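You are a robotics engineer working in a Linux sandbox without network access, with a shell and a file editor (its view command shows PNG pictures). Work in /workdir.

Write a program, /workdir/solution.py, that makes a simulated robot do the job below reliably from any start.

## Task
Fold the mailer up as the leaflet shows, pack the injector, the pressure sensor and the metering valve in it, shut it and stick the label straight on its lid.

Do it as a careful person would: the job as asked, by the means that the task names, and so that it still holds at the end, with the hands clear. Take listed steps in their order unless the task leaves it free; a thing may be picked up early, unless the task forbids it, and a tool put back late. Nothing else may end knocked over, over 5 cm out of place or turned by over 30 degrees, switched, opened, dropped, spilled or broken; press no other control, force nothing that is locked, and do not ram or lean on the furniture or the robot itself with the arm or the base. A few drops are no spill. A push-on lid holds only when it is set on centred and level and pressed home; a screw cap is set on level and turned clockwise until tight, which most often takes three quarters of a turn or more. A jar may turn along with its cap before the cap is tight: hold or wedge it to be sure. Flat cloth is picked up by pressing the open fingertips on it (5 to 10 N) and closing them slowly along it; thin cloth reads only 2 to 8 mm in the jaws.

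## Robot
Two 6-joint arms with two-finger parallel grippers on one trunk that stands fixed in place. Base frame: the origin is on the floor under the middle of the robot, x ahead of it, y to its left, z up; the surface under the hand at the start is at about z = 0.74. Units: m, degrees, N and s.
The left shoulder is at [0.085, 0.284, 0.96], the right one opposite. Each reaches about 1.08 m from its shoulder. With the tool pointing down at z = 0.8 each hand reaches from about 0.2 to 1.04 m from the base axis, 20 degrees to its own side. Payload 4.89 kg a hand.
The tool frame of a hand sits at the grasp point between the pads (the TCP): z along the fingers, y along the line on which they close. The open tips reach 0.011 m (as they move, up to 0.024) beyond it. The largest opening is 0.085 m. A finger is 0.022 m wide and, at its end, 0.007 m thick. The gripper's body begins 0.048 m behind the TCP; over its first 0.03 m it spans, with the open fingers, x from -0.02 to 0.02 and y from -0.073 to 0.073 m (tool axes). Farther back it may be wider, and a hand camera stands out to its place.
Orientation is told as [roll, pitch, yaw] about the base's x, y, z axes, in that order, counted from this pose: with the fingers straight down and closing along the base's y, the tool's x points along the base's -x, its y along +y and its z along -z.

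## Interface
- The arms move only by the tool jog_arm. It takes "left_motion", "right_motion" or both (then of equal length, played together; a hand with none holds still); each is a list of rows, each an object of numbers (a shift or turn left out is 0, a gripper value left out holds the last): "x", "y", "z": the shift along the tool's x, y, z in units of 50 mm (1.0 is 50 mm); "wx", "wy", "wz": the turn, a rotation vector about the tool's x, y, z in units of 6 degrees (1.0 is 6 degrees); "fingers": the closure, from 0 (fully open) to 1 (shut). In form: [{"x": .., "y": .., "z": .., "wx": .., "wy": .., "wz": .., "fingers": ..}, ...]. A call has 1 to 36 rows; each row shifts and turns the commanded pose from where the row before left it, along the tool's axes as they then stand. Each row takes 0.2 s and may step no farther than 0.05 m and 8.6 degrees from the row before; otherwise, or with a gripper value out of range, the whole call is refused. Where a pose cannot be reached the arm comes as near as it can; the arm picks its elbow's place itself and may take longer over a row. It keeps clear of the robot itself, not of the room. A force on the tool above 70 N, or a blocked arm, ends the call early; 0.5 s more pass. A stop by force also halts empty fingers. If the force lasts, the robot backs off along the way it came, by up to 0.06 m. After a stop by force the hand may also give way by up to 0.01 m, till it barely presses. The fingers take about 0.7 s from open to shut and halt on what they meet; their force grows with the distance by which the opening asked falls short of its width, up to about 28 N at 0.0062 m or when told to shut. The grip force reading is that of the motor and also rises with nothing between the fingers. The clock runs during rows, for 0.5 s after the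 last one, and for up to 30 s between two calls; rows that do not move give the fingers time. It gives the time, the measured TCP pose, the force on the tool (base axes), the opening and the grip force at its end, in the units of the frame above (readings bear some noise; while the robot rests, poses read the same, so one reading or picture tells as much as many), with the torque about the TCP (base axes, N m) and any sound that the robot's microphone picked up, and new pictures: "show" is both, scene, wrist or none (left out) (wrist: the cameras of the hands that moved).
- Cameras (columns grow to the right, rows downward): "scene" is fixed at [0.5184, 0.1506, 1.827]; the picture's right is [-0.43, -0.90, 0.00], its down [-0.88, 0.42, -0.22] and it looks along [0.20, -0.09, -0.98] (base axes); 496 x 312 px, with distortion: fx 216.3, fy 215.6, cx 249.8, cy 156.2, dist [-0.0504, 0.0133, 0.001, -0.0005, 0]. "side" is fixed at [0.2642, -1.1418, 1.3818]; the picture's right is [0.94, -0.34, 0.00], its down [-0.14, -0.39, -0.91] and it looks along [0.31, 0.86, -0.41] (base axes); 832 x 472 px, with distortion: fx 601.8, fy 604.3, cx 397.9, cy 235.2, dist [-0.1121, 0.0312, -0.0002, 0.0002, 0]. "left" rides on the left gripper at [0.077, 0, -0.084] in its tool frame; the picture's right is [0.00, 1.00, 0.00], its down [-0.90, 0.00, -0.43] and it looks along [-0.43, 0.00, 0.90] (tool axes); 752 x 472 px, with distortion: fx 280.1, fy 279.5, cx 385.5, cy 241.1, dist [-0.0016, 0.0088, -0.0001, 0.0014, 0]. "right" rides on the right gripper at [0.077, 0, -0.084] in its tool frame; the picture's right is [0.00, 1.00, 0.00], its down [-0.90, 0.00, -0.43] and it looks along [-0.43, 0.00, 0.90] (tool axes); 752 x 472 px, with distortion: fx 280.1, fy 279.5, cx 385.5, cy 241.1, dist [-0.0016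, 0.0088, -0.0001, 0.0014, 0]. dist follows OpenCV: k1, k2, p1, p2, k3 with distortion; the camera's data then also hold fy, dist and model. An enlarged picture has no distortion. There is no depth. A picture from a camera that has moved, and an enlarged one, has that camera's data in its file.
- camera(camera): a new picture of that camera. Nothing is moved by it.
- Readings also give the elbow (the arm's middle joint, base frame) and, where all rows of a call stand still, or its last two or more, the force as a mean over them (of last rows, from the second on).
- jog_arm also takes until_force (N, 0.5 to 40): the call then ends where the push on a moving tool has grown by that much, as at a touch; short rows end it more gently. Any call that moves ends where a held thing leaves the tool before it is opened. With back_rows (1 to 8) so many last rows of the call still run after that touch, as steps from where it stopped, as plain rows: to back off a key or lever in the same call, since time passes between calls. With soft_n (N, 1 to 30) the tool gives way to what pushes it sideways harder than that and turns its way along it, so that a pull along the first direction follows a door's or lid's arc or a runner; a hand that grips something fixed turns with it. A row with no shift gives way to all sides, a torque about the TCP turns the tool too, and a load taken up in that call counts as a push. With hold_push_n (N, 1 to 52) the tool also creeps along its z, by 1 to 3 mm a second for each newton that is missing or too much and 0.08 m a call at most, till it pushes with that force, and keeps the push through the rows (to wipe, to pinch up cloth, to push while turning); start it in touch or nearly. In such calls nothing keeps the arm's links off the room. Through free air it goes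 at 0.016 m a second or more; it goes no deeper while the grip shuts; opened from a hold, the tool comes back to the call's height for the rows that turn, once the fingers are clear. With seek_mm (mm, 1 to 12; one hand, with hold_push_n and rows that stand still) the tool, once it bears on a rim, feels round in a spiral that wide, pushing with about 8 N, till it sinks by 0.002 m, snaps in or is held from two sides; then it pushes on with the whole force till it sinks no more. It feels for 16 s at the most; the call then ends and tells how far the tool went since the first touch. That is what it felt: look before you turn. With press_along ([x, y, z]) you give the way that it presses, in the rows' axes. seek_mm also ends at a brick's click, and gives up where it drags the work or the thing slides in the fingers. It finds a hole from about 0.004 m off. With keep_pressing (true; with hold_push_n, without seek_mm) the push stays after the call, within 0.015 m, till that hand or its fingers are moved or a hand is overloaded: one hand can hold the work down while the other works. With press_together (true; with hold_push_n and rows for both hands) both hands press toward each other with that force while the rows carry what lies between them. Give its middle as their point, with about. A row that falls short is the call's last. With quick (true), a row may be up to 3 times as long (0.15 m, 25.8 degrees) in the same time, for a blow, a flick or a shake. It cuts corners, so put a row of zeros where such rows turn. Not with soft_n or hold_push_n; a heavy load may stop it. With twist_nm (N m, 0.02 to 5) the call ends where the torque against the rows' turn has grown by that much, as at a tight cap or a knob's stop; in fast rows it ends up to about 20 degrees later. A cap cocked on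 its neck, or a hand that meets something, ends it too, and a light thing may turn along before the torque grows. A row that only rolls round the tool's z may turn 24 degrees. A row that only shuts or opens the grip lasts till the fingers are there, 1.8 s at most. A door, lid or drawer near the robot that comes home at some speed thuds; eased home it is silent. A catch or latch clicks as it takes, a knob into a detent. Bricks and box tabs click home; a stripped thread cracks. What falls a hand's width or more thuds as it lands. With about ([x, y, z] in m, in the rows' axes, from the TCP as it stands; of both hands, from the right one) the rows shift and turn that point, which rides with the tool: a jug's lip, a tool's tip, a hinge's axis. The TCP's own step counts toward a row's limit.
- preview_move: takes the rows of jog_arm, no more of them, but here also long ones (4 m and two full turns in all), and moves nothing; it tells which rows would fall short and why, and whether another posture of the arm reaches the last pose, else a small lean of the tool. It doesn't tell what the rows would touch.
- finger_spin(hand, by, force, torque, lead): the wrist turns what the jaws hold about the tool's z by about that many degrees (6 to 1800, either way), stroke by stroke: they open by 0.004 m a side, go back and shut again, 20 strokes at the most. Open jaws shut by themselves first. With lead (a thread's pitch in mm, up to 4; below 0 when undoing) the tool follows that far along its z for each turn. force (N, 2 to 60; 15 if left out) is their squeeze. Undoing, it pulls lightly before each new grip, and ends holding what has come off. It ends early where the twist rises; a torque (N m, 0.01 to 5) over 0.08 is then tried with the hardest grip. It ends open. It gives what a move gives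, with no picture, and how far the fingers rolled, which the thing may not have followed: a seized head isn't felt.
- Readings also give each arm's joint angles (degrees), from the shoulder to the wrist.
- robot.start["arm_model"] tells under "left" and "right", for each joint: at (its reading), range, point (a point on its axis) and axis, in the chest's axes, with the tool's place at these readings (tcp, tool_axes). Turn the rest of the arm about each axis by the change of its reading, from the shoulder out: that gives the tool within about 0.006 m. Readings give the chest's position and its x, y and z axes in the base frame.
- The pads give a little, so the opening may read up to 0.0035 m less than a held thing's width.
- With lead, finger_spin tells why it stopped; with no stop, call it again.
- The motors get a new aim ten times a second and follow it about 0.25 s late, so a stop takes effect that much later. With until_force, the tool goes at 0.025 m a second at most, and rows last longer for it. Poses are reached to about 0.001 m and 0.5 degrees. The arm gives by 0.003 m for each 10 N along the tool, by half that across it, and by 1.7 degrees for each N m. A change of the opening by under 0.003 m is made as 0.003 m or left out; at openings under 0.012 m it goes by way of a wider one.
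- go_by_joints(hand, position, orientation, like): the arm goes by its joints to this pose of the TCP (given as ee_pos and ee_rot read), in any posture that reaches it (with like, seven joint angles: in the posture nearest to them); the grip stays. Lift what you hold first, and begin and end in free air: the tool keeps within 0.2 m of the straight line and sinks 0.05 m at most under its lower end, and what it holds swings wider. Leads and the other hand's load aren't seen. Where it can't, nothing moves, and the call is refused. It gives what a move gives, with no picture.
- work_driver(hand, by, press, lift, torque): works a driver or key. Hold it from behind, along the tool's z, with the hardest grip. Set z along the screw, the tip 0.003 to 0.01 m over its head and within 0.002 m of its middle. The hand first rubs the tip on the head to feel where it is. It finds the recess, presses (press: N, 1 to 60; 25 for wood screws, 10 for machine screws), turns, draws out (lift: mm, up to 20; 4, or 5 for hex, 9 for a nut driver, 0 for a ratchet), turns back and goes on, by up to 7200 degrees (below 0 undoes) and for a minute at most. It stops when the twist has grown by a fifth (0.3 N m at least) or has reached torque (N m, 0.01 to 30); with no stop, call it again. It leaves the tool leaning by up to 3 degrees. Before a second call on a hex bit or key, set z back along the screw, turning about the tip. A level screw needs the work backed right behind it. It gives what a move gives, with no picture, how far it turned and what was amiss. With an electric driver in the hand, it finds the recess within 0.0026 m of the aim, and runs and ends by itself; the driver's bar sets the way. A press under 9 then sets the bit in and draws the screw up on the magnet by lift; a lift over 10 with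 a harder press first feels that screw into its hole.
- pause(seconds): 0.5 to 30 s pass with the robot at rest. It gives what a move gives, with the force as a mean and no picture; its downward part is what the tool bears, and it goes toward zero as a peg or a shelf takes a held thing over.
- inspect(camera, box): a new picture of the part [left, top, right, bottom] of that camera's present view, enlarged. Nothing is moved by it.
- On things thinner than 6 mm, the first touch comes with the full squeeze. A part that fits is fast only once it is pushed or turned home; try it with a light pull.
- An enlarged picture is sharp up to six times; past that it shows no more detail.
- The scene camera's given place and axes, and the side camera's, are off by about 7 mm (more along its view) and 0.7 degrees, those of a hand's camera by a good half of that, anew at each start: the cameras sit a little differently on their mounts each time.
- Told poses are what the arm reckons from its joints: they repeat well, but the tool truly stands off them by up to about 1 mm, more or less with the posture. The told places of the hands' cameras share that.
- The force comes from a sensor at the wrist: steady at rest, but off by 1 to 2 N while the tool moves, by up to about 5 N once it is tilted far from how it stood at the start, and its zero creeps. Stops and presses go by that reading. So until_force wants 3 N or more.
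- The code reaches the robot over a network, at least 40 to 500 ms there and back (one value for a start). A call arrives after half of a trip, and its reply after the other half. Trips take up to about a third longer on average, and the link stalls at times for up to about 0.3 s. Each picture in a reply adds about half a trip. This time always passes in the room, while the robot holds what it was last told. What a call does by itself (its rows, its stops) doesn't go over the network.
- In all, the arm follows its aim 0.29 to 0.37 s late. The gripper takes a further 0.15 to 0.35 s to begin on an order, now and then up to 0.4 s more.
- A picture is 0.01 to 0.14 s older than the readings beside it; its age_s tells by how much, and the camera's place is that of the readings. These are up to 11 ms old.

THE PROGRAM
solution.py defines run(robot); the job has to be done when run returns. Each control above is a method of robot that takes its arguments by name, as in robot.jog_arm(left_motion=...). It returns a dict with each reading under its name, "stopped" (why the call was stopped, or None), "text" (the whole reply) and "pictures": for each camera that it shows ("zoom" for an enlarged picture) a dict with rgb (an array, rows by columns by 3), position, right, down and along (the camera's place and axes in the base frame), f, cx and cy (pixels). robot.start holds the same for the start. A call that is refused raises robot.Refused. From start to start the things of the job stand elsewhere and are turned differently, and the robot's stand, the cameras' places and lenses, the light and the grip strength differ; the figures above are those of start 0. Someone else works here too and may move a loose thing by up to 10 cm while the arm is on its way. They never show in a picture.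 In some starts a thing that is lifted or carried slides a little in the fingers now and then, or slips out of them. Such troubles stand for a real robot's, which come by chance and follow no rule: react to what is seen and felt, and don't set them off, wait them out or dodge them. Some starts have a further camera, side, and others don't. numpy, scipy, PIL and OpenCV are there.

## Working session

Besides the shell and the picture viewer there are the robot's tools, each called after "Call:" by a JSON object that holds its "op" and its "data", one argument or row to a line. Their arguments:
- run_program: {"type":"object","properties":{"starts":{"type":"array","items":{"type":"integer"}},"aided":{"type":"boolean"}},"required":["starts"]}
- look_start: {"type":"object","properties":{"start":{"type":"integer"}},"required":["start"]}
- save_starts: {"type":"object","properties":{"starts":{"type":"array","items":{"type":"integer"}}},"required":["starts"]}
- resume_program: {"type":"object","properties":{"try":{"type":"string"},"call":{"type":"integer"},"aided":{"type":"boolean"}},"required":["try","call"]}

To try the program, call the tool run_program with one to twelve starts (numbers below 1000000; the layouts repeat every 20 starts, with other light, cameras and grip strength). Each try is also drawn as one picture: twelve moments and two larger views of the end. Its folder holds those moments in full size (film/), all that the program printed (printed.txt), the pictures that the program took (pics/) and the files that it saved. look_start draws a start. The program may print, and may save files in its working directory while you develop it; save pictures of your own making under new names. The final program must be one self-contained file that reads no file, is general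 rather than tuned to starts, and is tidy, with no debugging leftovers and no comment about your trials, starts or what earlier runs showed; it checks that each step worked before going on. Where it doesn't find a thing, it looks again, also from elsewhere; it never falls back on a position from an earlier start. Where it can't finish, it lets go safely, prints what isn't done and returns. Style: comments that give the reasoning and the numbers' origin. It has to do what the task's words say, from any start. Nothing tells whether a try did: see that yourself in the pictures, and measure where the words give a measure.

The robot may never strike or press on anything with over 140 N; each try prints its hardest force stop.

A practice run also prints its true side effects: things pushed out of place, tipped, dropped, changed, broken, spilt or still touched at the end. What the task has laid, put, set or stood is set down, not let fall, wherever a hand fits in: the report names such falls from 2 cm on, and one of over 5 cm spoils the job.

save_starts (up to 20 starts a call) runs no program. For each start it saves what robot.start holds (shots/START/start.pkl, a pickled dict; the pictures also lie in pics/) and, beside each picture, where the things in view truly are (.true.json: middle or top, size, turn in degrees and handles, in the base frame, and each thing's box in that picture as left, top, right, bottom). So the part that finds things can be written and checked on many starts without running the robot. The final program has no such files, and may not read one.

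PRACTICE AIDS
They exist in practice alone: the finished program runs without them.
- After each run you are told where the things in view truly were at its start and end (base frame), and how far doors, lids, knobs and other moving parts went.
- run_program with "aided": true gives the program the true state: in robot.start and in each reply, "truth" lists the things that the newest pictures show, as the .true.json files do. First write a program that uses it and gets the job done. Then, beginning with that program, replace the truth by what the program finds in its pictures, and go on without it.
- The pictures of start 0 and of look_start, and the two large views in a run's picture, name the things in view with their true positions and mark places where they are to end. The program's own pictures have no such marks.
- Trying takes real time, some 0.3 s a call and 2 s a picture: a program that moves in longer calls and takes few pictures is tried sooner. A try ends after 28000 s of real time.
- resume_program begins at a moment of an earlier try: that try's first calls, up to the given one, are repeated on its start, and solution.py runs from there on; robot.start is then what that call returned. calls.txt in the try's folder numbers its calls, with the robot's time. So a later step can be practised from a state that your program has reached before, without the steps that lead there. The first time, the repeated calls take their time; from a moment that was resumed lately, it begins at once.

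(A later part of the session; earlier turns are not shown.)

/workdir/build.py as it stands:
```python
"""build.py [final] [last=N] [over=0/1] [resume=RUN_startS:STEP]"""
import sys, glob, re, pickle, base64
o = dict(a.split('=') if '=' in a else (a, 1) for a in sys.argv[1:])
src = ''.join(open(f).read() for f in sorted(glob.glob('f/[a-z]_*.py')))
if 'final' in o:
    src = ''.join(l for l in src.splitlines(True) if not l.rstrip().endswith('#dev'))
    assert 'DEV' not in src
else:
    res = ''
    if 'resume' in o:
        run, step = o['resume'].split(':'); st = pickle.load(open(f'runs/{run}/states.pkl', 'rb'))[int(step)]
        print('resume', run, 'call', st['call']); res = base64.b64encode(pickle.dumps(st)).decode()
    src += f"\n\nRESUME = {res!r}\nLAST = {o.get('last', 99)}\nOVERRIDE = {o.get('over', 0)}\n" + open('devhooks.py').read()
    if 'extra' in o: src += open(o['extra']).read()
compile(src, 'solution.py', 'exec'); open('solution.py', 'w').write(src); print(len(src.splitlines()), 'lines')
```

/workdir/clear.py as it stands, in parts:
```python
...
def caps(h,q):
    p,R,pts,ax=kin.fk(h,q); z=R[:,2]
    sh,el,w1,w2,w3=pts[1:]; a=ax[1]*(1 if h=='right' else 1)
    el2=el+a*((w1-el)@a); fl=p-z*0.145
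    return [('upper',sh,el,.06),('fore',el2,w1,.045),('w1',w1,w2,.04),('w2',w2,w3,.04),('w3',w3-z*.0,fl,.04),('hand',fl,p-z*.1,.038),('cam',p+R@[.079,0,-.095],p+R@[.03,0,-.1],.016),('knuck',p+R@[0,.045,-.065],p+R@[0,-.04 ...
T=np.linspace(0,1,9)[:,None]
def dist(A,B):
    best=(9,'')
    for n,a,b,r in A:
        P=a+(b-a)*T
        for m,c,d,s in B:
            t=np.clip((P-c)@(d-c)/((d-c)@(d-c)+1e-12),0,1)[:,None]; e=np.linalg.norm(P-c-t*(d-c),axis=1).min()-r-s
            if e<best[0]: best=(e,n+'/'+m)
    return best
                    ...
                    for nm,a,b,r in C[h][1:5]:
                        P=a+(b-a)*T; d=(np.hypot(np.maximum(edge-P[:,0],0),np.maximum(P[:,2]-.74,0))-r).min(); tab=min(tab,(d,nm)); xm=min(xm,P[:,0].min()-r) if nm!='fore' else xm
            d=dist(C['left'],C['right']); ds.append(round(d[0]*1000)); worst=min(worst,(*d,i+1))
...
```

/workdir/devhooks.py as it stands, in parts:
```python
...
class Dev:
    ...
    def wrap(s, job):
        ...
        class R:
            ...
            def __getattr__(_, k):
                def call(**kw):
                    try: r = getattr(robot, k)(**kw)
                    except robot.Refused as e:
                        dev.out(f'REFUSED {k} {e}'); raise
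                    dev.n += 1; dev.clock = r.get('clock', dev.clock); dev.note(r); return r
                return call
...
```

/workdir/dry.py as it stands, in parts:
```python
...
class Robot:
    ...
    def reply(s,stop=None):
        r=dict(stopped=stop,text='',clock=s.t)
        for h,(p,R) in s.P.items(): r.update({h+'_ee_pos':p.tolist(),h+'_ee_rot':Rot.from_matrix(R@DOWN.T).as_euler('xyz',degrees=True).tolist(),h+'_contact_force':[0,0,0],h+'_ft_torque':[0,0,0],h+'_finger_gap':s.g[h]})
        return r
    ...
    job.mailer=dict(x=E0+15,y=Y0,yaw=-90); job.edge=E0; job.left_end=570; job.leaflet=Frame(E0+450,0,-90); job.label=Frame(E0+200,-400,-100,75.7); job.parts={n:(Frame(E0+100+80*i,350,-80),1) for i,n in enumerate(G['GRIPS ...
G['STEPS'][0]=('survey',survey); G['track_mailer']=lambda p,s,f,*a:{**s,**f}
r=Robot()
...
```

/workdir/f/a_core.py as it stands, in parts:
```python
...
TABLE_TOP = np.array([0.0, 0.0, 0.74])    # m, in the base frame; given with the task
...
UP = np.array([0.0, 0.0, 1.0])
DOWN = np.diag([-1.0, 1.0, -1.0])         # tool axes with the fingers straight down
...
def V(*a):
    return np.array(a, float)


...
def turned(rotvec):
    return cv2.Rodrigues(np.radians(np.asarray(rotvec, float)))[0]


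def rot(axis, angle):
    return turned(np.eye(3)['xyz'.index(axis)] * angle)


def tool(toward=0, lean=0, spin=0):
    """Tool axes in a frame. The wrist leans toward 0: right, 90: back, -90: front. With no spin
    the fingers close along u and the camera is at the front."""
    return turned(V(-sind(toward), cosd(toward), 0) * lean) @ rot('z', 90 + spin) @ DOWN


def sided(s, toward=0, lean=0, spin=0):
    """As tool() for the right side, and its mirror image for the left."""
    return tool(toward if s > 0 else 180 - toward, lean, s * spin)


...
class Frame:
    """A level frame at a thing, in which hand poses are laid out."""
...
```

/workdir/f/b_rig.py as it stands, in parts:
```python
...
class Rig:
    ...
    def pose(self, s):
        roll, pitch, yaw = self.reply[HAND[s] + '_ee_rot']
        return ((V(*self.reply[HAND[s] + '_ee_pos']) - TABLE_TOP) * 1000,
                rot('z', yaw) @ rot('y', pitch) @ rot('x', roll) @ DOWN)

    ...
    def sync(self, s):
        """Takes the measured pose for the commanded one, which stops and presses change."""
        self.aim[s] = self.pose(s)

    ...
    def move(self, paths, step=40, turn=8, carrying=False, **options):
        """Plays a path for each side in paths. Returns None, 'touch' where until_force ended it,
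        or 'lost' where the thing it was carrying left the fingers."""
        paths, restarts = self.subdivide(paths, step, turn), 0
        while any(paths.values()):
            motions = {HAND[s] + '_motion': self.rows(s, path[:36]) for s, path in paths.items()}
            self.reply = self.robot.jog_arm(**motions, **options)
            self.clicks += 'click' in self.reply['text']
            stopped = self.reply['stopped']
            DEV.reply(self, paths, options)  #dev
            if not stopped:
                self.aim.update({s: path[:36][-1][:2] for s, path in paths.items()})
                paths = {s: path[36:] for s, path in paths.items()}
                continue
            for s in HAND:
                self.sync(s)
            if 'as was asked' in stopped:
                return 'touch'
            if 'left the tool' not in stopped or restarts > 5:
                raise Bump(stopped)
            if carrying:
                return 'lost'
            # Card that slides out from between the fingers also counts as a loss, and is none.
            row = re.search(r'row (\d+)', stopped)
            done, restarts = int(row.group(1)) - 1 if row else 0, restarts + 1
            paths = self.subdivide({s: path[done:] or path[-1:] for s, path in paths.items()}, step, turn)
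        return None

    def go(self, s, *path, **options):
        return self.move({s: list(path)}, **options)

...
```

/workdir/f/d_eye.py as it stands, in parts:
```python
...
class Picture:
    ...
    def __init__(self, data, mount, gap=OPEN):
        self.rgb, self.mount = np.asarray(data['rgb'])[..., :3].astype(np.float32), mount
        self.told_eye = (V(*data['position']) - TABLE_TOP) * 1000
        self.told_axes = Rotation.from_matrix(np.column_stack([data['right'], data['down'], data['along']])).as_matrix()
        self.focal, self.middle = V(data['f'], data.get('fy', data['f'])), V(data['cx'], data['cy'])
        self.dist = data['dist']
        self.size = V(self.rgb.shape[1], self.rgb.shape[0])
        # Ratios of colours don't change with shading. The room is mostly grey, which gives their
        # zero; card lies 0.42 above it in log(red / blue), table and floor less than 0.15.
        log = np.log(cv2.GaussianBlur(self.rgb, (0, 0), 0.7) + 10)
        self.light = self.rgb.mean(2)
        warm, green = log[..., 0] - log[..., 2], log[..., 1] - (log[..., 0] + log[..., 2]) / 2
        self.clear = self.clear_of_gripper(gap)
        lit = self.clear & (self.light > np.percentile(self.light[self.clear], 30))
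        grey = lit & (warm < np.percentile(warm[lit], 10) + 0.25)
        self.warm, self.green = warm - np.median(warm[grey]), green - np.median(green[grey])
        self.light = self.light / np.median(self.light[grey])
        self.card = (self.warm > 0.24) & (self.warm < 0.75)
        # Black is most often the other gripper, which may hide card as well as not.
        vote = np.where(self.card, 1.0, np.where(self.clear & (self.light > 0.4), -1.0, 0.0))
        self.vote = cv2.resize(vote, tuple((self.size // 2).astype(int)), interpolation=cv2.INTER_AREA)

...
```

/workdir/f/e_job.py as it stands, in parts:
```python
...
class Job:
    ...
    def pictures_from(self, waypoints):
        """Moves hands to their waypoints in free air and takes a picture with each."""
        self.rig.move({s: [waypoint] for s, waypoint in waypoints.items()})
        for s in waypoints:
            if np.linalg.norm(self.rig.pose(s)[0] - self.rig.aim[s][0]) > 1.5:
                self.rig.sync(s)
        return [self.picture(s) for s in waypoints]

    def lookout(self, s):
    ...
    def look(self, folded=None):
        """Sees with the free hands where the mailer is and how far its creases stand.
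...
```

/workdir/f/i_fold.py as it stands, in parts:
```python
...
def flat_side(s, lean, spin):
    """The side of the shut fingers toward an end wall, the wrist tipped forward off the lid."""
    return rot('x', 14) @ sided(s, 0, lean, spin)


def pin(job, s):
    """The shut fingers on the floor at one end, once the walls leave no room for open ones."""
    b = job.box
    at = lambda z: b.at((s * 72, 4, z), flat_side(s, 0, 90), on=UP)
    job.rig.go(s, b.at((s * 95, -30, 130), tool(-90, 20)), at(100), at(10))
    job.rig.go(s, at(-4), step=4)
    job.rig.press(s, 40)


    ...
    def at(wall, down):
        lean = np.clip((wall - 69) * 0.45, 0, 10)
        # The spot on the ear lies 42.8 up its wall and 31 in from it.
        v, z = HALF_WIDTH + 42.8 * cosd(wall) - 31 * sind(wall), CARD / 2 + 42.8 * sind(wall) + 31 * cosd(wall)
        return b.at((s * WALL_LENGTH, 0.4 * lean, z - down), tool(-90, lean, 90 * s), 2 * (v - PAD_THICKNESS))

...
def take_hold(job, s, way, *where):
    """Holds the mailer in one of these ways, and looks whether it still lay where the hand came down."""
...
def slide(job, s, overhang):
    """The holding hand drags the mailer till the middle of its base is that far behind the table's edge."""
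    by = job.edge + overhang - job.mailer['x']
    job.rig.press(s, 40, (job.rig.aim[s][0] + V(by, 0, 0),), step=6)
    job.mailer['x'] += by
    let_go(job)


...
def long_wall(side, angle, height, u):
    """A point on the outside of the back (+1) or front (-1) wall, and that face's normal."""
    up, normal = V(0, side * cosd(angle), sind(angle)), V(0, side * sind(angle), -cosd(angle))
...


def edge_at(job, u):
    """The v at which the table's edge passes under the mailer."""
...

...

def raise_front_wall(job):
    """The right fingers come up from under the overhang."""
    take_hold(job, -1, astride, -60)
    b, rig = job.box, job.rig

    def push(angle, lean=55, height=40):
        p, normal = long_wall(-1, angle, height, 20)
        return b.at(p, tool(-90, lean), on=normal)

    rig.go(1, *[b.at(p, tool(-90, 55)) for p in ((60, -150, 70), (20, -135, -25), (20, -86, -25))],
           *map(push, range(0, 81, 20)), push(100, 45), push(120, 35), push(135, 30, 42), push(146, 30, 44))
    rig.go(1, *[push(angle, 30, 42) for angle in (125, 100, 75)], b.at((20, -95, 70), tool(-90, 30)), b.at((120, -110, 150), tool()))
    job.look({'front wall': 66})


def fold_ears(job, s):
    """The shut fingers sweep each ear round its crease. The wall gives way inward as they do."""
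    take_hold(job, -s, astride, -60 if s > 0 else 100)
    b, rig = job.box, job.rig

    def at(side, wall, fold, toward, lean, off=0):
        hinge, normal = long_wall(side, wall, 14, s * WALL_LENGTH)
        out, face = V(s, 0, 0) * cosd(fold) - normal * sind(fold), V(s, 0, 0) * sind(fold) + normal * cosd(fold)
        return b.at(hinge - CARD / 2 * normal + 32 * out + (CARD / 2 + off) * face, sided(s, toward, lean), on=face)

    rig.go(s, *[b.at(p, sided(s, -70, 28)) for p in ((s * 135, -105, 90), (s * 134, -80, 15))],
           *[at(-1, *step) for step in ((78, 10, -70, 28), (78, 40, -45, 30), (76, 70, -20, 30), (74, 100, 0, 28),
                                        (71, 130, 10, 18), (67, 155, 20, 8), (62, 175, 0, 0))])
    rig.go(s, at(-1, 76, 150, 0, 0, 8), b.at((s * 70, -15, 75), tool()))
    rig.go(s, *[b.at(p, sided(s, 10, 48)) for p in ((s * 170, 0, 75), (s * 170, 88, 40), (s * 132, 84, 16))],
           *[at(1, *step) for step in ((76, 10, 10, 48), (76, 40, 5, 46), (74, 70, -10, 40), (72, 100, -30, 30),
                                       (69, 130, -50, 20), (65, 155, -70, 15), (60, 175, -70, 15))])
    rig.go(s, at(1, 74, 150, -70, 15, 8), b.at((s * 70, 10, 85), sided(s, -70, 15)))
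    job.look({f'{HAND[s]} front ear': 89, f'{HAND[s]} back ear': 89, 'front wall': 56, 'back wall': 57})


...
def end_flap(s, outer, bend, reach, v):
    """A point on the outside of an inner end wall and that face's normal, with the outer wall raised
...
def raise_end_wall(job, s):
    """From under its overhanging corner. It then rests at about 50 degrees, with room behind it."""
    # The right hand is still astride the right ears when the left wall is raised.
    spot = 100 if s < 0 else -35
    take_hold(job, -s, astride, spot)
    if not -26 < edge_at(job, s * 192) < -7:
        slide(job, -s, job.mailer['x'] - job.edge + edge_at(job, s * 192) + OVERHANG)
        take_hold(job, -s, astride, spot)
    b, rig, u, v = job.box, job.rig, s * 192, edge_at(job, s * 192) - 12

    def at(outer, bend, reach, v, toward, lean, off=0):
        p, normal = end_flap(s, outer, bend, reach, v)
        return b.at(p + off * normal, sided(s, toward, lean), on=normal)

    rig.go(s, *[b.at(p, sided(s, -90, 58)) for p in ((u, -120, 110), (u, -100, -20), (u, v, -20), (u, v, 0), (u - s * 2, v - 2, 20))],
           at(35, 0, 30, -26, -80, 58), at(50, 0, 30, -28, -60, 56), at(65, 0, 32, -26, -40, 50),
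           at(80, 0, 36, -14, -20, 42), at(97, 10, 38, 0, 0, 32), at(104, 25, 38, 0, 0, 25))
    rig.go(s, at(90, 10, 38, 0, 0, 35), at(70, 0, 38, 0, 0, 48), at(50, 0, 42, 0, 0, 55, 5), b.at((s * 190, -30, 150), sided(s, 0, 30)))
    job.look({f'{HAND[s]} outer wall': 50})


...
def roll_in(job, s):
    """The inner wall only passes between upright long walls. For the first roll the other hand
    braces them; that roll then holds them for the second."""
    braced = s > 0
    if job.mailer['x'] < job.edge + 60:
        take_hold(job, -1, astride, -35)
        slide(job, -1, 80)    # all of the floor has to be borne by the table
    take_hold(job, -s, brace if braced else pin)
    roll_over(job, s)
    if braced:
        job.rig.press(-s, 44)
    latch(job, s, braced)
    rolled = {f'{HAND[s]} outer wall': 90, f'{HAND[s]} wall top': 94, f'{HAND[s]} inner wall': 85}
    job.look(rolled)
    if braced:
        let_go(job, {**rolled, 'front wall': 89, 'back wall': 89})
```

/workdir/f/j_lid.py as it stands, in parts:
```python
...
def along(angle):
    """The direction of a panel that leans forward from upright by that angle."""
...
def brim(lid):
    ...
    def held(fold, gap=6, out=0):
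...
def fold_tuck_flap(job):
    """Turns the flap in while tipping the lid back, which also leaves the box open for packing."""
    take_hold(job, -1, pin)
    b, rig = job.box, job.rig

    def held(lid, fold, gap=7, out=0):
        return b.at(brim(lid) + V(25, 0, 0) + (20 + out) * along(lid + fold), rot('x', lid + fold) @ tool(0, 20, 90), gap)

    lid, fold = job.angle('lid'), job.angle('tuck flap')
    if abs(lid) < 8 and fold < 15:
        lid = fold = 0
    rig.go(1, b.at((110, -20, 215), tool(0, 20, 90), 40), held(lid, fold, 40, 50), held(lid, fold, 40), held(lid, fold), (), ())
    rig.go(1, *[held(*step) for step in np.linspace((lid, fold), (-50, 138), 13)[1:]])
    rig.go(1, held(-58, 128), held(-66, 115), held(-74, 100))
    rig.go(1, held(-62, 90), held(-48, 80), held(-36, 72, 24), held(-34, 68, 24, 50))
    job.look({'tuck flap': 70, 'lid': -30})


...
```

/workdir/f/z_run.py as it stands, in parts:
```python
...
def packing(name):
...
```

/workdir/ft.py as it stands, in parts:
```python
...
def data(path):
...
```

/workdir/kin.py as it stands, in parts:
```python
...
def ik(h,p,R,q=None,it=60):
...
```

View /workdir/runs/051_start0/pics/000_side.png

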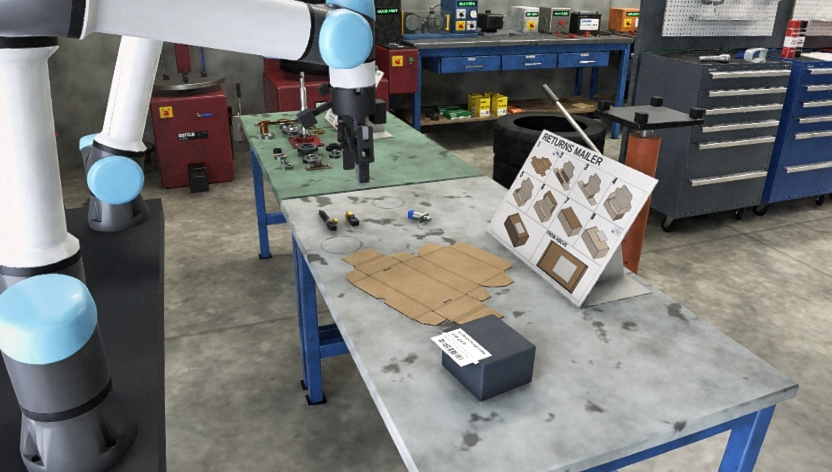

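```bash
cd /workdir && python3 - <<'E'
from ft import *
d=data('runs/051_start0/pics/000_side.png')
K=np.array([[d['f'],0,d['cx']],[0,d['fy'],d['cy']],[0,0,1]])
for px in ((162,200),(165,470),(163,330)):
    x,y=cv2.undistortPoints(np.array([[px]],float),K,np.array(d['dist'])).ravel(); r=x*V(*d['right'])+y*V(*d['down'])+V(*d['along']); print((V(*d['position'])+r*(0.797-d['position'][2])/r[2]).round(3))
s=open('clear.py').read()
s=s.replace("xm=min(xm,P[:,0].min()-r) if nm!='fore' else xm","xm=min(xm,np.hypot(np.maximum(P[:,0]-.17,0),np.maximum(P[:,2]-.797,0)).min())").replace("xm<.2","xm<.085").replace("xmin","plate")
open('clear.py','w').write(s)
p='f/i_fold.py'; s=open(p).read()
a=s.index("def raise_front_wall"); b=s.index("def fold_ears")
s=s[:a]+'''def raise_front_wall(job):
    """The right fingers come up from under the overhang. They lean no more than they must, as the
    wrist would otherwise come down on the robot's own plate."""
    take_hold(job, -1, astride, -100)
    b, rig = job.box, job.rig

    def push(angle, lean=38, height=42):
        p, normal = long_wall(-1, angle, height, 10)
        return b.at(p, tool(-90, lean), on=normal)

    rig.go(1, *[b.at(p, tool(-90, 38)) for p in ((50, -145, 70), (10, -122, 0), (10, -104, -17))],
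           push(0, 38, 46), *map(push, range(20, 101, 20)), push(120, 35), push(135, 30), push(146, 30, 44))
    rig.go(1, *[push(angle, 30) for angle in (125, 100, 75)], b.at((10, -95, 70), tool(-90, 30)), b.at((120, -110, 150), tool()))
    job.look({'front wall': 66})


'''+s[b:]
s=s.replace("take_hold(job, -s, astride, -60 if s > 0 else 100)","take_hold(job, -s, astride, -s * 100)")
s=s.replace('''    def at(outer, bend, reach, v, toward, lean, off=0):
        p, normal = end_flap(s, outer, bend, reach, v)
        return b.at(p + off * normal, sided(s, toward, lean), on=normal)

    rig.go(s, *[b.at(p, sided(s, -90, 58)) for p in ((u, -120, 110), (u, -100, -20), (u, v, -20), (u, v, 0), (u - s * 2, v - 2, 20))],
           at(35, 0, 30, -26, -80, 58), at(50, 0, 30, -28, -60, 56), at(65, 0, 32, -26, -40, 50),
           at(80, 0, 36, -14, -20, 42), at(97, 10, 38, 0, 0, 32), at(104, 25, 38, 0, 0, 25))
''','''    def at(outer, bend, reach, v, toward, lean, off=0):
        p, normal = end_flap(s, outer, bend, reach, v)
        return b.at(p + off * normal, sided(s, toward, lean, -toward), on=normal)

    under = ((u + s * 45, v - 50, 110), (u + s * 45, v - 45, -5), (u + s * 25, v - 22, -20), (u, v, -20), (u, v, 0), (u - s * 2, v, 20))
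    rig.go(s, *[b.at(p, sided(s, -42, 56, 42)) for p in under],
           at(35, 0, 30, -26, -42, 56), at(50, 0, 30, -26, -40, 55), at(65, 0, 32, -24, -32, 50),
           at(80, 0, 36, -14, -18, 42), at(97, 10, 38, 0, 0, 32), at(104, 25, 38, 0, 0, 25))
''').replace("edge_at(job, s * 192) - 12\n","edge_at(job, s * 192) - 14\n")
s=s.replace("if job.mailer['x'] < job.edge + 60:","if job.mailer['x'] < job.edge + 50:").replace("slide(job, -1, 80)","slide(job, -1, 66)")
open(p,'w').write(s)
p='f/b_rig.py'; s=open(p).read()
s=s.replace("""            if not stopped:
                self.aim""","""            if 'out of reach' in self.reply['text'] and not stopped:
                short = max(np.linalg.norm(self.pose(s)[0] - path[:36][-1][0]) for s, path in paths.items())
                stopped = 'out of reach' if short > 8 else None
            if not stopped:
                self.aim""")
open(p,'w').write(s)
p='f/e_job.py'; s=open(p).read()
s=s.replace("""        self.rig.move({s: [waypoint] for s, waypoint in waypoints.items()})
        for s in waypoints:
            if np.linalg.norm(self.rig.pose(s)[0] - self.rig.aim[s][0]) > 1.5:
                self.rig.sync(s)
""","""        try:
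            self.rig.move({s: [waypoint] for s, waypoint in waypoints.items()})
        except Bump as why:
            if 'out of reach' not in str(why):    # a picture from short of there may do as well
                raise
""")
open(p,'w').write(s)
E
python3 build.py over=1; for y in -50 130; do python3 dry.py 500 $y; python3 clear.py 500 25 | cut -c1-120; done; python3 dry.py 588 -30; python3 clear.py 603 25 | cut -c1-120
```

```text
[0.167 0.528 0.797]
[ 0.171 -0.51   0.797]
[ 0.171 -0.162  0.797]
1587 lines
Done.
time 442.9000000000001 calls 254 pics 51
5 astride+3 arms 173 cam/knuck row 3/4 err 0 table 111 w2 plate 84 jump 9 
6 astride+4 arms 177 cam/knuck row 1/3 err 0 table 104 w2 plate 82 jump 1 
7 astride+5 arms 179 cam/knuck row 1/5 err 0 table 104 w2 plate 82 jump 0 
11 raise_back_wall+30 arms 154 knuck/knuck row 5/6 err 0 table 109 w2 plate 83 jump 1 
47 raise_end_wall+15 arms 109 knuck/w3 row 24/24 err 7 table 89 w2 plate 34 jump 25 
61 raise_end_wall+15 arms 47 w3/knuck row 24/24 err 45 table 89 w2 plate 45 jump 26 
81 latch+8 arms 21 hand/cam row 6/11 err 0 table 132 w2 plate 308 jump 1 
126 fold_wing+14 arms 18 w3/w2 row 15/15 err 0 table 158 w2 plate 198 jump 17 
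144 fold_wing+14 arms 22 w2/w3 row 15/15 err 0 table 160 w2 plate 194 jump 17 
152 fold_tuck_flap+12 arms 63 w2/hand row 10/12 err 0 table 8 fore plate 229 jump 13 
153 fold_tuck_flap+13 arms 65 hand/hand row 1/9 err 0 table 26 fore plate 240 jump 13 
243 stick_label+15 arms 44 knuck/knuck row 1/18 err 0 table 126 w2 plate 83 jump 0 
Done.
time 454.60000000000014 calls 261 pics 53
12 astride+3 arms 173 cam/knuck row 3/4 err 0 table 111 w2 plate 84 jump 9 
13 astride+4 arms 177 cam/knuck row 1/3 err 0 table 104 w2 plate 82 jump 1 
14 astride+5 arms 179 cam/knuck row 1/5 err 0 table 104 w2 plate 82 jump 0 
18 raise_back_wall+30 arms 154 knuck/knuck row 5/6 err 0 table 109 w2 plate 83 jump 1 
54 raise_end_wall+15 arms 109 knuck/w3 row 24/24 err 7 table 89 w2 plate 34 jump 25 
68 raise_end_wall+15 arms 47 w3/knuck row 24/24 err 45 table 89 w2 plate 45 jump 26 
88 latch+8 arms 21 hand/cam row 6/11 err 0 table 132 w2 plate 308 jump 1 
133 fold_wing+14 arms 18 w3/w2 row 15/15 err 0 table 158 w2 plate 198 jump 17 
151 fold_wing+14 arms 22 w2/w3 row 15/15 err 0 table 160 w2 plate 194 jump 17 
159 fold_tuck_flap+12 arms 63 w2/hand row 10/12 err 0 table 8 fore plate 229 jump 13 
160 fold_tuck_flap+13 arms 65 hand/hand row 1/9 err 0 table 26 fore plate 240 jump 13 
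250 stick_label+15 arms 44 knuck/knuck row 1/18 err 0 table 126 w2 plate 83 jump 0 
Done.
time 451.4000000000001 calls 261 pics 53
88 latch+8 arms 21 hand/cam row 6/11 err 0 table 132 w2 plate 379 jump 1 
133 fold_wing+14 arms 16 w3/w2 row 15/15 err 0 table 160 w2 plate 271 jump 17 
151 fold_wing+14 arms 21 w2/w3 row 15/15 err 0 table 161 w2 plate 268 jump 17 
159 fold_tuck_flap+12 arms 63 w2/hand row 10/12 err 0 table 28 fore plate 315 jump 12 
```

```bash
cd /workdir && python3 - <<'E'
p='f/i_fold.py'; s=open(p).read()
s=s.replace('''    under = ((u + s * 45, v - 50, 110), (u + s * 45, v - 45, -5), (u + s * 25, v - 22, -20), (u, v, -20), (u, v, 0), (u - s * 2, v, 20))
    rig.go(s, *[b.at(p, sided(s, -42, 56, 42)) for p in under],
           at(35, 0, 30, -26, -42, 56), at(50, 0, 30, -26, -40, 55), at(65, 0, 32, -24, -32, 50),
           at(80, 0, 36, -14, -18, 42),''','''    under = ((u + s * 45, v - 12, 110), (u + s * 45, v - 12, -5), (u + s * 28, v - 8, -19), (u, v, -19), (u, v, 0), (u - s * 4, v, 20))
    rig.go(s, *[b.at(p, sided(s, -16, 53, 16)) for p in under],
           at(35, 0, 32, -26, -16, 54), at(50, 0, 32, -24, -14, 54), at(65, 0, 34, -20, -10, 50),
           at(80, 0, 36, -12, -5, 42),''').replace("job.rig, s * 192, edge_at(job, s * 192) - 14","job.rig, s * 197, edge_at(job, s * 192) - 15")
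open(p,'w').write(s)
s=open('dry.py').read()
s=s.replace("G['STEPS'][0]=('survey',survey);","G['STEPS'][0]=('survey',survey); G['STEPS'][1]=('x',lambda j:j.look());")
open('dry.py','w').write(s)
E
python3 build.py over=1; for y in -50 130; do python3 dry.py 500 $y; python3 clear.py 500 18 | grep -v astride | cut -c1-120; done
cat > t7.py <<'E'
from ft import *
import kin, clear
for x,e in ((566,500),(651,600)):
 for y in (-50,130):
  for lean in (20,10,0,-10):
    b=Frame(x,y,-90); q=[8,-6.7,126.4,137.8,66.1,-16.1]; ql=None; tab=9;arm=9; err=0
    p,A,_=b.at((-72,4,0),flat_side(-1,0,90)); 
    for k in np.linspace(0,1,9): ql,_=kin.ik('left',p/1000+TABLE_TOP,DOWN@turned(Rotation.from_matrix(DOWN.T@A).as_rotvec(degrees=True)*k),ql)
    for lid,fold in [(0,0)]*3+list(np.linspace((0,0),(-50,138),13))+[(-58,128),(-66,115),(-74,100)]:
        p,A,_=b.at(brim(lid)+V(25,0,0)+20*along(lid+fold),rot('x',lid+fold)@tool(0,lean,90),7)
        q,er=kin.ik('right',p/1000+TABLE_TOP,A,q); C=clear.caps('right',q); arm=min(arm,clear.dist(C,clear.caps('left',ql))[0])
        for nm,a,c,r in C[1:5]:
            P=a+(c-a)*clear.T; tab=min(tab,(np.hypot(np.maximum(e/1000-P[:,0],0),np.maximum(P[:,2]-.74,0))-r).min())
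    print(x,y,lean,f'table {tab*1000:.0f} arms {arm*1000:.0f}',end=' | ')
  print()
E
python3 t7.py
```

```text
1587 lines
Done.
time 443.4000000000001 calls 257 pics 53
14 raise_back_wall+30 arms 154 knuck/knuck row 5/6 err 0 table 109 w2 plate 83 jump 1 
155 fold_tuck_flap+12 arms 63 w2/hand row 10/12 err 0 table 8 fore plate 229 jump 13 
156 fold_tuck_flap+13 arms 65 hand/hand row 1/9 err 0 table 26 fore plate 240 jump 13 
246 stick_label+15 arms 44 knuck/knuck row 1/18 err 0 table 126 w2 plate 83 jump 0 
Done.
time 445.0000000000001 calls 257 pics 53
147 fold_wing+14 arms 13 w2/w3 row 15/15 err 0 table 145 fore plate 202 jump 16 
155 fold_tuck_flap+12 arms 63 w2/hand row 10/12 err 0 table -19 fore plate 232 jump 11 
156 fold_tuck_flap+13 arms 65 hand/hand row 1/9 err 0 table 6 fore plate 242 jump 11 
566 -50 20 table 8 arms 62 | 566 -50 10 table 8 arms 41 | 566 -50 0 table 2 arms 18 | 566 -50 -10 table -8 arms -12 | 
566 130 20 table -19 arms 62 | 566 130 10 table -17 arms 41 | 566 130 0 table -17 arms 18 | 566 130 -10 table -20 arms -12 | 
651 -50 20 table 28 arms 62 | 651 -50 10 table 29 arms 41 | 651 -50 0 table 23 arms 18 | 651 -50 -10 table 12 arms -12 | 
651 130 20 table -4 arms 62 | 651 130 10 table 0 arms 41 | 651 130 0 table -1 arms 18 | 651 130 -10 table -7 arms -12 | 
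```

```bash
cd /workdir && python3 - <<'E'
p='f/i_fold.py'; s=open(p).read()
s=s.replace("at = lambda z: b.at((s * 72, 4, z), flat_side(s, 0, 90), on=UP)","at = lambda z: b.at((s * 63, 4, z), flat_side(s, 8, 90), on=UP)")
open(p,'w').write(s)
p='f/j_lid.py'; s=open(p).read()
s=s.replace("(-50, 138), 13)","(-70, 138), 13)").replace("rig.go(1, held(-58, 128), held(-66, 115), held(-74, 100))\n    rig.go(1, held(-62, 90),","rig.go(1, held(-73, 120), held(-74, 100))\n    rig.go(1, held(-62, 90),")
s=s.replace('''"""Turns the flap in while tipping the lid back, which also leaves the box open for packing."""''','''"""Turns the flap in while tipping the lid back, which keeps the wrist above the table and leaves
    the box open for packing."""''')
open(p,'w').write(s)
s=open('devhooks.py').read()
s=s.replace("dev.n += 1; dev.clock","dev.shot = sorted(r.get('pictures') or {}); dev.n += 1; dev.clock")
open('devhooks.py','w').write(s)
E
python3 build.py over=1; for y in -50 130; do python3 dry.py 500 $y; python3 clear.py 500 28 | grep -v astride | cut -c1-120; done
grep -h "^LOOK" runs/051_start*/log.txt | grep OVERRIDE | head -20; grep -B12 -A6 SLIP runs/051_start14/log.txt | cut -c1-200
```

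```text
1588 lines
Done.
time 442.80000000000007 calls 257 pics 53
14 raise_back_wall+30 arms 154 knuck/knuck row 5/6 err 0 table 109 w2 plate 83 jump 1 
84 latch+8 arms 21 hand/cam row 6/11 err 0 table 132 w2 plate 308 jump 1 
246 stick_label+15 arms 44 knuck/knuck row 1/18 err 0 table 126 w2 plate 83 jump 0 
Done.
time 444.4000000000001 calls 257 pics 53
84 latch+8 arms 21 hand/cam row 6/11 err 0 table 132 w2 plate 321 jump 1 
LOOK [72] (515.1 4.8 -89.4) err x-2.9 y-2.2 yaw+0.6 OVERRIDE
LOOK [76] (514.2 2.9 -89.3) err x-3.8 y-4.1 yaw+0.7 OVERRIDE
LOOK [80] (515.3 6.4 -89.8) err bw-4.7 x-2.7 y-0.6 yaw+0.2 OVERRIDE
LOOK [82] (487.9 -25.6 -57.9) err fw+60.1 x-77.1 y-24.6 yaw+32.1 OVERRIDE
LOOK [86] (894.9 598.8 -46.1) err fw-83.9 x+329.9 y+599.8 yaw+43.9 OVERRIDE
LOOK [90] (552.7 103.1 -39.6) err fw+78.1 x-12.3 y+104.1 yaw+50.4 OVERRIDE
LOOK [108] (618.2 13.9 -91.4) err x+5.2 y+4.9 yaw-0.4 OVERRIDE
LOOK [112] (616.6 12.5 -91.5) err x+3.6 y+3.5 yaw-0.5 OVERRIDE
LOOK [116] (633.1 18.4 -90.8) err x+20.1 y+9.4 yaw+0.2 OVERRIDE
LOOK [82] (517.0 -41.5 -89.2) err x+1.0 y-2.5 yaw+0.8 OVERRIDE
LOOK [119] (516.4 -51.7 -90.3) err x+0.4 y-3.7 yaw+1.7 OVERRIDE
LOOK [123] (515.3 -51.1 -90.8) err x-1.7 y-3.1 yaw+1.2 OVERRIDE
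LOOK [127] (548.2 -39.3 -90.8) err fw-5.4 x+31.2 y+8.7 yaw+1.2 OVERRIDE
LOOK [104] (511.7 87.8 -89.6) err bw-5.3 x-4.3 y-2.2 yaw+0.4 OVERRIDE
LOOK [108] (510.3 88.3 -89.5) err bw-4.4 x-5.7 y-1.7 yaw+0.5 OVERRIDE
35 pick_up+29 t61 L[0,0,-1]e0g23 r[0,0,0]e0g85  (715 -7 -85 t0) 
36 set_down+4 t62 L[0,0,0]e1g23 r[-1,1,0]e0g85  (715 -7 -85 t0) 
37 set_down+4 t64 L[0,0,1]e8g23 r[0,0,0]e0g85  (715 -7 -85 t0) ['stopped in row 6 (left hand): the force on the tool changed by as much as was asked; the commanded pose now li']
38 set_down+8 t66 L[0,0,0]e0g29 r[0,0,0]e0g85  (715 -7 -85 t0) 
39 set_down+9 t68 L[0,0,0]e0g29 r[0,0,0]e0g85  (715 -7 -85 t0) 
# goal [615.  10.   0.] off [ 17. 101.   0.] route 11 way ['metering valve']
40 pick_up+12 t73 L[0,0,0]e1g29 r[0,1,0]e0g85  (715 -7 -85 t0) 
41 pick_up+14 t75 L[0,1,1]e1g60 r[-1,1,0]e0g85  (715 -7 -85 t0) 
PART metering valve 0.85 port 1 [891. 217.] -116 truth [ 1.7 -0.8] 0 tilt 0 z 11
43 pick_up+26 t77 L[1,0,0]e1g44 r[-1,0,0]e0g85  (715 -7 -85 t0) 
44 pick_up+27 t79 L[1,0,0]e1g44 r[-1,0,0]e0g85  (715 -7 -85 t0) 
45 pick_up+28 t81 L[1,0,0]e1g0 r[-1,0,0]e0g85  (715 -7 -85 t0) 
# SLIP or miss metering valve
46 let_fall_clear+3 t83 L[0,0,0]e2g50 r[-1,0,0]e0g85  (715 -7 -85 t0) 
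47 find_parts+5 t86 L[1,0,0]e1g85 r[-1,0,0]e0g85  (715 -7 -85 t0) 
PART injector 0.83 port 1 [662. 383.] -85 truth [1.2 6.6] 0 tilt 12 z 10
PART pressure sensor 0.62 port 1 [796. 341.] -77 truth [ 0.9 -0.4] 1 tilt 8 z 12
PART metering valve 0.75 port 1 [979. 197.] -98 truth [-0.4 -1.2] -6 tilt 0 z 11
49 find_parts+5 t87 L[1,0,0]e1g85 r[-1,0,0]e0g85  (715 -7 -85 t0) 
```

```bash
cd /workdir && ls f && wc -l f/*.py devhooks.py build.py && cat f/z_run.py f/a_core.py
```

```text
a_core.py
b_rig.py
c_card.py
d_eye.py
e_job.py
g_parts.py
h_place.py
i_fold.py
j_lid.py
z_run.py
  110 f/a_core.py
  111 f/b_rig.py
   62 f/c_card.py
  315 f/d_eye.py
  179 f/e_job.py
   88 f/g_parts.py
  146 f/h_place.py
  259 f/i_fold.py
  178 f/j_lid.py
   49 f/z_run.py
   86 devhooks.py
   15 build.py
 1598 total


# ---------------------------------------------------------------- the job

def folding(act, *side, **least):
    """A step that repeats an action till the creases named stand at the given angles at least."""
    def step(job):
        prefix = HAND[side[0]] + ' ' if side else ''
        job.insist(act.__name__, lambda: act(job, *side), lambda: all(job.angle(prefix + crease.replace('_', ' ')) > angle for crease, angle in least.items()))
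    return step


def packing(name):
    def step(job):
        let_go(job)
        job.insist(name, lambda: pack_part(job, name), lambda: in_box(job, name), 5)
    return step


STEPS = [
    ('find everything', survey),
    ("bring the blank to the table's edge", bring_to_edge),
    ('raise the back wall', folding(raise_back_wall, back_wall=45)),
    ('raise the front wall', folding(raise_front_wall, front_wall=45)),
    ('fold in the right ears', folding(fold_ears, 1, front_ear=60, back_ear=60)),
    ('fold in the left ears', folding(fold_ears, -1, front_ear=60, back_ear=60)),
    ('raise the left end wall', folding(raise_end_wall, -1, outer_wall=32)),
    ('raise the right end wall', folding(raise_end_wall, 1, outer_wall=32)),
    ('roll in the right end wall', folding(roll_in, 1, outer_wall=84, wall_top=84, inner_wall=75)),
    ('roll in the left end wall', folding(roll_in, -1, outer_wall=84, wall_top=84, inner_wall=75)),
    ('fold in the left wing', folding(fold_wing, -1, lid_wing=78)),
    ('fold in the right wing', folding(fold_wing, 1, lid_wing=78)),
    ('fold in the tuck flap', folding(fold_tuck_flap, tuck_flap=50)),
    *[(f'pack the {name}', packing(name)) for name in SEATS],
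    ('shut the lid', folding(shut_lid, lid=85)),
    ('stick on the label', stick_label)]


def run(robot):
    job = Job(robot)
    for i, (what, step) in enumerate(STEPS):
        if DEV.skip(job, i, what): continue  #dev
        try:
            step(job)
        except (GiveUp, Bump, robot.Refused) as why:
            job.back_off()
            print(f'Not done ({why}): ' + '; '.join(what for what, _ in STEPS[i:]))
            return
    print('Done.')
"""Fold a roll-end mailer, pack three parts in it, shut it and label it.

Lengths are in mm and angles in degrees. Heights count from the table top. Places on the mailer
are (u, v, z): u to the right along its base, v toward its lid, both from the middle of the base.
A side s is +1 for the right end and the right hand, -1 for the left.
"""
import itertools
import math
import re

import cv2
import numpy as np
from scipy.spatial import KDTree
from scipy.spatial.transform import Rotation

TABLE_TOP = np.array([0.0, 0.0, 0.74])    # m, in the base frame; given with the task
HAND = {1: 'right', -1: 'left'}
UP = np.array([0.0, 0.0, 1.0])
DOWN = np.diag([-1.0, 1.0, -1.0])         # tool axes with the fingers straight down
OPEN = 85                                 # the gripper's largest opening
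PAD_HALF_WIDTH, PAD_THICKNESS = 11.0, 6.7
CAMERA_ON_TOOL = np.array([77.0, 0.0, -84.0])
CAMERA_TILT = 25.5                        # between a hand camera's view and the fingers


class GiveUp(Exception):
    """A step that the rest of the job rests on could not be done."""


# ---------------------------------------------------------------- geometry

def V(*a):
    return np.array(a, float)


def sind(a):
    return math.sin(math.radians(a))


def cosd(a):
    return math.cos(math.radians(a))


def wrap(a, period=360):
    return (a + period / 2) % period - period / 2


def unit(a):
    return a / np.linalg.norm(a)


def turned(rotvec):
    return cv2.Rodrigues(np.radians(np.asarray(rotvec, float)))[0]


def rot(axis, angle):
    return turned(np.eye(3)['xyz'.index(axis)] * angle)


def tool(toward=0, lean=0, spin=0):
    """Tool axes in a frame. The wrist leans toward 0: right, 90: back, -90: front. With no spin
    the fingers close along u and the camera is at the front."""
    return turned(V(-sind(toward), cosd(toward), 0) * lean) @ rot('z', 90 + spin) @ DOWN


def sided(s, toward=0, lean=0, spin=0):
    """As tool() for the right side, and its mirror image for the left."""
    return tool(toward if s > 0 else 180 - toward, lean, s * spin)


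def tip_reach(gap):
    """How far the fingertips stand beyond the TCP. They swing on 57.5 mm links, from 11 mm when
    open to 24 mm when shut."""
    return math.sqrt(57.5 ** 2 - (gap / 2 - 5.7) ** 2) - 33.5


class Frame:
    """A level frame at a thing, in which hand poses are laid out."""

    def __init__(self, x, y, yaw, z=0.0):
        self.origin, self.yaw, self.axes = V(x, y, z), yaw, rot('z', yaw)

    def world(self, p):
        return self.origin + np.asarray(p, float) @ self.axes.T

    def local(self, p):
        return (np.asarray(p, float) - self.origin) @ self.axes

    def at(self, p, axes, gap=0.0, on=None, finger=None):
        """The waypoint (TCP, tool axes, opening) that puts the middle of the fingertips at p.
        on: the normal of a surface through p, on which the tips' nearest edge is to rest instead.
        finger: a direction that picks the one finger whose tip is meant."""
        p = np.asarray(p, float)
        if on is not None:
            half = PAD_THICKNESS + gap / 2 if finger is None else PAD_THICKNESS / 2
            p = p + on * (PAD_HALF_WIDTH * abs(on @ axes[:, 0]) + half * abs(on @ axes[:, 1]))
        if finger is not None:
            p = p - axes[:, 1] * np.sign(axes[:, 1] @ finger) * (gap + PAD_THICKNESS) / 2
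        return self.world(p - axes[:, 2] * tip_reach(gap)), self.axes @ axes, gap


def viewpoint(eye, target, yaw=0):
    """The waypoint that puts a hand's camera at eye and shows the target 14 degrees above the
    picture's middle, where the open fingers don't hide it."""
    sight, right = unit(target - eye), rot('z', yaw) @ V(0, 1, 0)
    right = unit(right - sight * (right @ sight))
    along = turned(right * (CAMERA_TILT - 14)) @ sight
    axes = np.column_stack([np.cross(right, along), right, along])
    return eye - axes @ CAMERA_ON_TOOL, axes, OPEN
```

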